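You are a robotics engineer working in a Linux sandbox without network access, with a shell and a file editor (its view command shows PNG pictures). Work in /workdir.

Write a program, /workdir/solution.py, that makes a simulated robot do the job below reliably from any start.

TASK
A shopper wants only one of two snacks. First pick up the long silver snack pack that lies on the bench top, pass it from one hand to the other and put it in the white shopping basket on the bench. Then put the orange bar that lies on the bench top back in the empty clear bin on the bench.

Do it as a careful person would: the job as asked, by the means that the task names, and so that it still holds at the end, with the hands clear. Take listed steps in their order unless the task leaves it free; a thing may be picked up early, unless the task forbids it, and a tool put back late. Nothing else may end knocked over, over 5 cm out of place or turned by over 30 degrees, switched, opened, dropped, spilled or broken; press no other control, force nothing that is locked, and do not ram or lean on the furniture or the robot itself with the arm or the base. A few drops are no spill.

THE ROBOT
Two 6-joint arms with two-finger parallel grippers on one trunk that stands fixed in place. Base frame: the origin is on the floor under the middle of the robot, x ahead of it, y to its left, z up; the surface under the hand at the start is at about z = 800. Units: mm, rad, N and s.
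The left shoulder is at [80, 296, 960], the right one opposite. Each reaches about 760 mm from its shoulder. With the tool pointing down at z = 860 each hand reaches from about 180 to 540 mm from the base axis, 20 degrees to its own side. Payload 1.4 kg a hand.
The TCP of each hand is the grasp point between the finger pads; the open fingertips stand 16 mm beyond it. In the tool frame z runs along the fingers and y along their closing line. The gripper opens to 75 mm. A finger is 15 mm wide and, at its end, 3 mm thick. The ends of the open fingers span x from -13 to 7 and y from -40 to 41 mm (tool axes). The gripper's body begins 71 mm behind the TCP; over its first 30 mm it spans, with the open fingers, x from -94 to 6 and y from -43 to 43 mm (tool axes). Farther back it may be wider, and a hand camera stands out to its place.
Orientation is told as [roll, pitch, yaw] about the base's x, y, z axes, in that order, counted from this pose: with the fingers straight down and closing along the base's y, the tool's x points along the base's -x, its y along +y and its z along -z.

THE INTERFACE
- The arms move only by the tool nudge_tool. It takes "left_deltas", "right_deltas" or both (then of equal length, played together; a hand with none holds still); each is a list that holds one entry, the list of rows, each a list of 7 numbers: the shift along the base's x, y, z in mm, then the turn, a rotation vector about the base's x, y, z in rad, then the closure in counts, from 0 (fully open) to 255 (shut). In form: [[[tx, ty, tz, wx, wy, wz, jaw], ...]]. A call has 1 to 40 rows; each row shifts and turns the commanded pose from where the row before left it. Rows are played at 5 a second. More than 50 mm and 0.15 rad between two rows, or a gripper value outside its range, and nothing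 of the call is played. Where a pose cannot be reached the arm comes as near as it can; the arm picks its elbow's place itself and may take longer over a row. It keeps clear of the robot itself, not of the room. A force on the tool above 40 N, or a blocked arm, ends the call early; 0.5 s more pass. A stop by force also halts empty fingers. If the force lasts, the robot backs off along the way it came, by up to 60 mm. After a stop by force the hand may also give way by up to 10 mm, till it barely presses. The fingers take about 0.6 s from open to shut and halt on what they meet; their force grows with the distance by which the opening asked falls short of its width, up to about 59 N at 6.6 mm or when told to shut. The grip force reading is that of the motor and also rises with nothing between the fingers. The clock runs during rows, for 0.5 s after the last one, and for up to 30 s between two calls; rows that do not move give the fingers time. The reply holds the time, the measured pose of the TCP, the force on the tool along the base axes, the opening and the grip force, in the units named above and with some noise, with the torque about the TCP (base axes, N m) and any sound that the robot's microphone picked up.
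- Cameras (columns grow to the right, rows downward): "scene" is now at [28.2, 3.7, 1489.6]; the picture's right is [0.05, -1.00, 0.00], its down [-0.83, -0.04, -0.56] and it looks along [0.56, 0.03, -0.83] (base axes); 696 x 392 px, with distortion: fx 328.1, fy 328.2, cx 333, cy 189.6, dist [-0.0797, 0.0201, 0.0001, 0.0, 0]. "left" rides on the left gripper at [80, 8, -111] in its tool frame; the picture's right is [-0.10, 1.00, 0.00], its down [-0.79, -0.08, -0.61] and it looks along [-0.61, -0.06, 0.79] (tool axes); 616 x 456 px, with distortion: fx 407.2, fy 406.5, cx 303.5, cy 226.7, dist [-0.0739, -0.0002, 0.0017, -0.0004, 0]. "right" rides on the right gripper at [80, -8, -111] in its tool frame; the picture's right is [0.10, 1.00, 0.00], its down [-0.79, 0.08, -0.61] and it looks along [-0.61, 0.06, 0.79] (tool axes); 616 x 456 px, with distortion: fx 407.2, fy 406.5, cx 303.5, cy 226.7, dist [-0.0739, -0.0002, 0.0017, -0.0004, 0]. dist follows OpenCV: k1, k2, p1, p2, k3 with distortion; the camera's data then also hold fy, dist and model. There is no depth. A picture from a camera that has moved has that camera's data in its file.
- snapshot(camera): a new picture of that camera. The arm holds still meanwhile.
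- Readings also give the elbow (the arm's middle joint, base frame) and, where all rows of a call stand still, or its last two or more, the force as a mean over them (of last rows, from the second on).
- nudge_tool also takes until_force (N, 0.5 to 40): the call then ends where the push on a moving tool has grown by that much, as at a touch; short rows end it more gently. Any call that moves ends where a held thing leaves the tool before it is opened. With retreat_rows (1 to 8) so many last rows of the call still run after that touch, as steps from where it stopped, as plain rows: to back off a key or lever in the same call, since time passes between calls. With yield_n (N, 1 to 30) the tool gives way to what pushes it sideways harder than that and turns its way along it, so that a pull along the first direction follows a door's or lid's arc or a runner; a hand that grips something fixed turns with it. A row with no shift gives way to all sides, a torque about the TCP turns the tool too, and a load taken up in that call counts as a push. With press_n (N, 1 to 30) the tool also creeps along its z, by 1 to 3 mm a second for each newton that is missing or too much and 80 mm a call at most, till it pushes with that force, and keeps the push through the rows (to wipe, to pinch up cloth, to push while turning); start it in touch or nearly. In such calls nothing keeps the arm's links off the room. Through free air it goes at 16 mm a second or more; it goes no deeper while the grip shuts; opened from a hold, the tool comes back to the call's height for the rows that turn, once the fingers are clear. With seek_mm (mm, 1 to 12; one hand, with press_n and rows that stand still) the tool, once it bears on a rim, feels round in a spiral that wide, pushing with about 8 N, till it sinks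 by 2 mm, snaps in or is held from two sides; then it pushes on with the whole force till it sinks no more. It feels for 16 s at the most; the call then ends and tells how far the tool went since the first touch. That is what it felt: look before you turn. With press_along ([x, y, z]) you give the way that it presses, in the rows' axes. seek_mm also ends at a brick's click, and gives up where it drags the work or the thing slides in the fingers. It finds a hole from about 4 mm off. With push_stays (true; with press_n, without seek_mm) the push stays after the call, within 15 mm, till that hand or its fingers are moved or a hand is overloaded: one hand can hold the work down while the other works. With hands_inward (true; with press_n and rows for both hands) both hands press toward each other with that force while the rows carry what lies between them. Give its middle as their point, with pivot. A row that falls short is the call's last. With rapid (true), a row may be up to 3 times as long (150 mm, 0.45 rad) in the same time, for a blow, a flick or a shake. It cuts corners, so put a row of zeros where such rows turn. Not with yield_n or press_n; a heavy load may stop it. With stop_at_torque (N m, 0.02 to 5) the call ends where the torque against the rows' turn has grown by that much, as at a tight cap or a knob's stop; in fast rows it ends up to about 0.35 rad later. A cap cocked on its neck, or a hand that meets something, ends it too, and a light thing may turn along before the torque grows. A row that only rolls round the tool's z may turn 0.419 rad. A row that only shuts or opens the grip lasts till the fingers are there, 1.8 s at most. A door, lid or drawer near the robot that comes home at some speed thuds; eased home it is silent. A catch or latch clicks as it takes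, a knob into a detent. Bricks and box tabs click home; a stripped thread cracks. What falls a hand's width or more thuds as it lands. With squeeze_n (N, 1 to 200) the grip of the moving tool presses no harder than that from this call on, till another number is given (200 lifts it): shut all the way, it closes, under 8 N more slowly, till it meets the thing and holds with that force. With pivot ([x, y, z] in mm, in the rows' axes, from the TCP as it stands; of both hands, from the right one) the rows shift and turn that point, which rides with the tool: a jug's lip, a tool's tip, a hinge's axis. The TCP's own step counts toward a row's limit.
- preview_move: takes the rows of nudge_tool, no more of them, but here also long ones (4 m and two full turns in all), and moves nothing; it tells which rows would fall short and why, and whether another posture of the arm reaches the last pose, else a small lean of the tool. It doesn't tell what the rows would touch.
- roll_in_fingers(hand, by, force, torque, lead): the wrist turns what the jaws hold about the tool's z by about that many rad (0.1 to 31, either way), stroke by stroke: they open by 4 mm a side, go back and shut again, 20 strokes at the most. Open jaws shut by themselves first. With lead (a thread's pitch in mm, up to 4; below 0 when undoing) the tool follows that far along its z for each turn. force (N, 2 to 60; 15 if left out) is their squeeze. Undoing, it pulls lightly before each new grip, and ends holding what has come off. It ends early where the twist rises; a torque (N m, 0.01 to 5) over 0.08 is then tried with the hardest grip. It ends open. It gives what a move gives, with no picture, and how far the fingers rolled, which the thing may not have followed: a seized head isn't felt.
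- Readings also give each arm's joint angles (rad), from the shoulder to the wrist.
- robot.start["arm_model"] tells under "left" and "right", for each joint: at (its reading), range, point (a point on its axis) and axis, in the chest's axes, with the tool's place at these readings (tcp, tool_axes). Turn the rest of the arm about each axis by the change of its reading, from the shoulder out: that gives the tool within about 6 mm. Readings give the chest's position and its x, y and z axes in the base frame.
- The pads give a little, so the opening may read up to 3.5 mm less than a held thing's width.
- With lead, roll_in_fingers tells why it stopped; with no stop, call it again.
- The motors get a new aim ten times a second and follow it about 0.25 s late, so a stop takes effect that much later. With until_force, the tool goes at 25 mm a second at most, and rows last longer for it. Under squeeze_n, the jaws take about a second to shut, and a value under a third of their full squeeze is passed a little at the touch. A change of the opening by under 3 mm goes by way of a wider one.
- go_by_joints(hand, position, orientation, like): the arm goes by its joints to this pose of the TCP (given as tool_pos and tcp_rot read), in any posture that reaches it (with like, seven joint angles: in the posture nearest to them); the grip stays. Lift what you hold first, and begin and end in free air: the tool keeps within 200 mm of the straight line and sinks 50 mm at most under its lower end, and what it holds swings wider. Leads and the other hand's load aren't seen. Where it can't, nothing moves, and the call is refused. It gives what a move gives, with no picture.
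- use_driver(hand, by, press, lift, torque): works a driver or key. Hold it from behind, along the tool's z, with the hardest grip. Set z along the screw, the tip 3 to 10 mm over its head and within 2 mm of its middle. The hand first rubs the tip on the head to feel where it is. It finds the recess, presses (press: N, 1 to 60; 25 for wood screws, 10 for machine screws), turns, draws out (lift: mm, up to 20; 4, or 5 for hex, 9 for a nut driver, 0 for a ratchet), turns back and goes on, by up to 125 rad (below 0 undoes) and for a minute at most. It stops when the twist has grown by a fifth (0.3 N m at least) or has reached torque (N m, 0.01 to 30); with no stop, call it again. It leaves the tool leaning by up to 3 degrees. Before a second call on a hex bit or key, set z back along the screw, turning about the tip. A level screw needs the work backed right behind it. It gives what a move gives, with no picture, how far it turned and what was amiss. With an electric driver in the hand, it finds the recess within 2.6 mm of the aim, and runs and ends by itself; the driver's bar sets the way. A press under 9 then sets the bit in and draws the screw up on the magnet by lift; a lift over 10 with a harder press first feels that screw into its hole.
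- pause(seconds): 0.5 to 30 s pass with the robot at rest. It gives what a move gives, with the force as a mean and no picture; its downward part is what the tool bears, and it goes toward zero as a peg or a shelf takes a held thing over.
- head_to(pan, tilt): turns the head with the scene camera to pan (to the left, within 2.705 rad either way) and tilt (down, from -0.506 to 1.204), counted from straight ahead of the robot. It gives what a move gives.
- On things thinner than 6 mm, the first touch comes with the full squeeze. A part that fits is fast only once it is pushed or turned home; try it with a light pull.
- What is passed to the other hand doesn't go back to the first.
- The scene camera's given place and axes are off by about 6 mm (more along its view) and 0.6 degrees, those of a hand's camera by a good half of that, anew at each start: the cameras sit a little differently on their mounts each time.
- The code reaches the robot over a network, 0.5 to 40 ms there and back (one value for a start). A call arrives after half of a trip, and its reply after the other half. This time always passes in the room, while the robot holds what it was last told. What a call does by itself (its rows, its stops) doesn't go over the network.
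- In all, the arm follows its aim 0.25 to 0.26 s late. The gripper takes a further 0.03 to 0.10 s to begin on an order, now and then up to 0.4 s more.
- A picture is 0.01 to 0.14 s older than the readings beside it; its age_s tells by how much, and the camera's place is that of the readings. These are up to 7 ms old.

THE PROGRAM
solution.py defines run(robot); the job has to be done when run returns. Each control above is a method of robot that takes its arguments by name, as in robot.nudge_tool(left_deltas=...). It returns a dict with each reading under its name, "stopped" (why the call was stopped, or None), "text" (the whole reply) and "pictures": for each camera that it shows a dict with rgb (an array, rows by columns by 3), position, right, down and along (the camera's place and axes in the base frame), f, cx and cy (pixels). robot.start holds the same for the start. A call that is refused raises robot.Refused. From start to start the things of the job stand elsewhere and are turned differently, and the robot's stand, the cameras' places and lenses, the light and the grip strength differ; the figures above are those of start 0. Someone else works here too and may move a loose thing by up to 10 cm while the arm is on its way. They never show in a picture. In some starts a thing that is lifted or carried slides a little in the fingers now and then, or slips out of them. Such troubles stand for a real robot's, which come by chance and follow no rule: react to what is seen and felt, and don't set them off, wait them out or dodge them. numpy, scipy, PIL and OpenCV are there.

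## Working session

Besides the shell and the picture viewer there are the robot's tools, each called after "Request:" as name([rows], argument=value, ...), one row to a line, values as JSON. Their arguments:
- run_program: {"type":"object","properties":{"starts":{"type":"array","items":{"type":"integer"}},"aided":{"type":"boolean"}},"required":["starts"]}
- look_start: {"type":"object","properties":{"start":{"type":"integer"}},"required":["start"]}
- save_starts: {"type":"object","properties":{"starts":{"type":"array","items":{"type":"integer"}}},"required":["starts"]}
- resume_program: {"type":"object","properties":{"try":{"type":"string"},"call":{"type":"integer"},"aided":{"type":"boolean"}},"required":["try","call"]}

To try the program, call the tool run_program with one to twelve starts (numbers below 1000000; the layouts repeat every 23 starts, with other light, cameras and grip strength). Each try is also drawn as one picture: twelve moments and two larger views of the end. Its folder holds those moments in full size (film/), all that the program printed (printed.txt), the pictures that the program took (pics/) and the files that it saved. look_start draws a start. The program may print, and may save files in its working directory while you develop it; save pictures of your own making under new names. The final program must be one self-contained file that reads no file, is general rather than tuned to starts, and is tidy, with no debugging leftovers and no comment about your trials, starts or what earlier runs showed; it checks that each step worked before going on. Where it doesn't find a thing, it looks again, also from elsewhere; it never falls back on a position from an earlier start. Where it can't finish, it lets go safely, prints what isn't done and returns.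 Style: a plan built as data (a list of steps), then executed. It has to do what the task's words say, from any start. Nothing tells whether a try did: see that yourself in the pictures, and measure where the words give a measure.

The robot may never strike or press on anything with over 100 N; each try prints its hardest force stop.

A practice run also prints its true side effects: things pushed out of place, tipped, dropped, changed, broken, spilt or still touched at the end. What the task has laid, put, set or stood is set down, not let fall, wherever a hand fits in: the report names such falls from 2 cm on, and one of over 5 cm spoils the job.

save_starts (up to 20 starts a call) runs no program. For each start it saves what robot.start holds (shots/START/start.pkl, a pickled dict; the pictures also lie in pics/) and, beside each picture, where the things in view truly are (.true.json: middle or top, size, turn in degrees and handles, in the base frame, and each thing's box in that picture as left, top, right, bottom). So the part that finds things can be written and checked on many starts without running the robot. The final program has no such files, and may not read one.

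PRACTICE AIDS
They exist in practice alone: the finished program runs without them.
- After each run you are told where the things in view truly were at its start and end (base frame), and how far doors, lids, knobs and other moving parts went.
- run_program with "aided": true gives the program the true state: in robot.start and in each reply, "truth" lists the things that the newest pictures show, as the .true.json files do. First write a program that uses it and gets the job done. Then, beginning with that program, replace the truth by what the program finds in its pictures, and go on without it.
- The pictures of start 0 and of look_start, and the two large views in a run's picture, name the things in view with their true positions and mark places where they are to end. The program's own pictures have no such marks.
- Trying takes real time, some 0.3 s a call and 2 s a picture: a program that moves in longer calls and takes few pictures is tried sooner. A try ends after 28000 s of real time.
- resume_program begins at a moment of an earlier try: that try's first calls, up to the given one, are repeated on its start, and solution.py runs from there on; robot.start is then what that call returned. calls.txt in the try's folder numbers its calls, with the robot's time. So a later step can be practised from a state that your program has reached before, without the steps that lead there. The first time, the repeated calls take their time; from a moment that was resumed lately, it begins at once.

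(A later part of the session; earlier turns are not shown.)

View /workdir/dev/released.png

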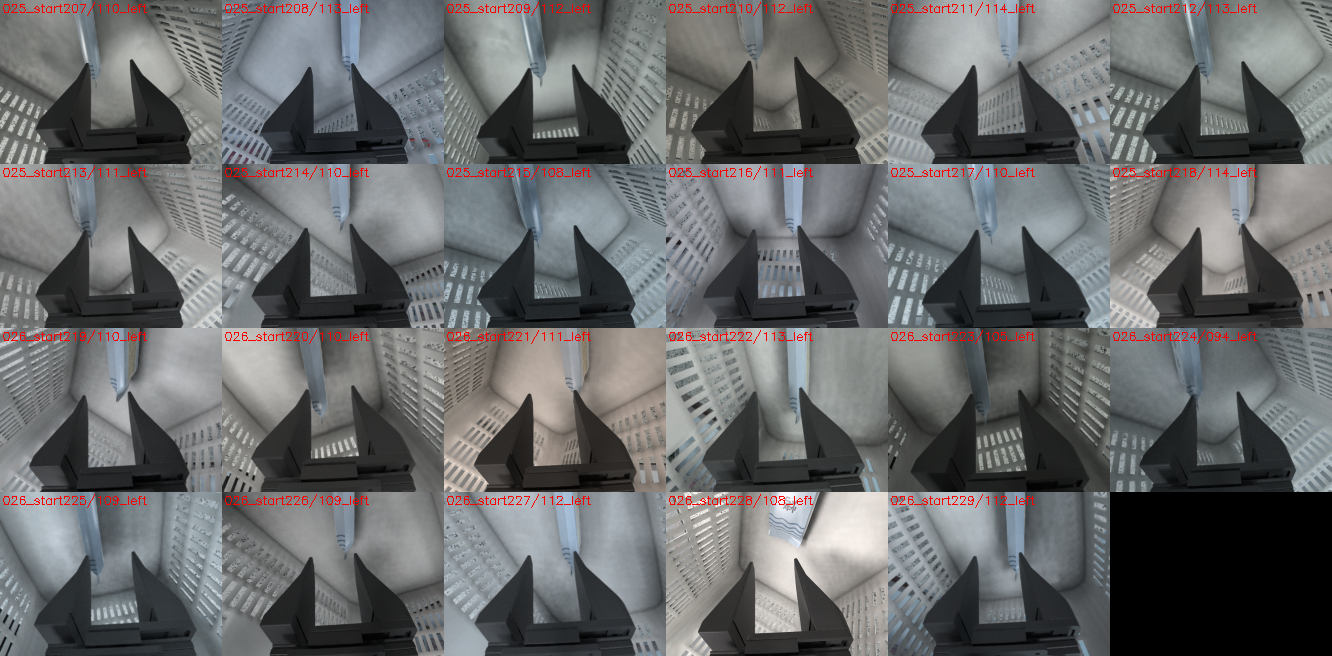

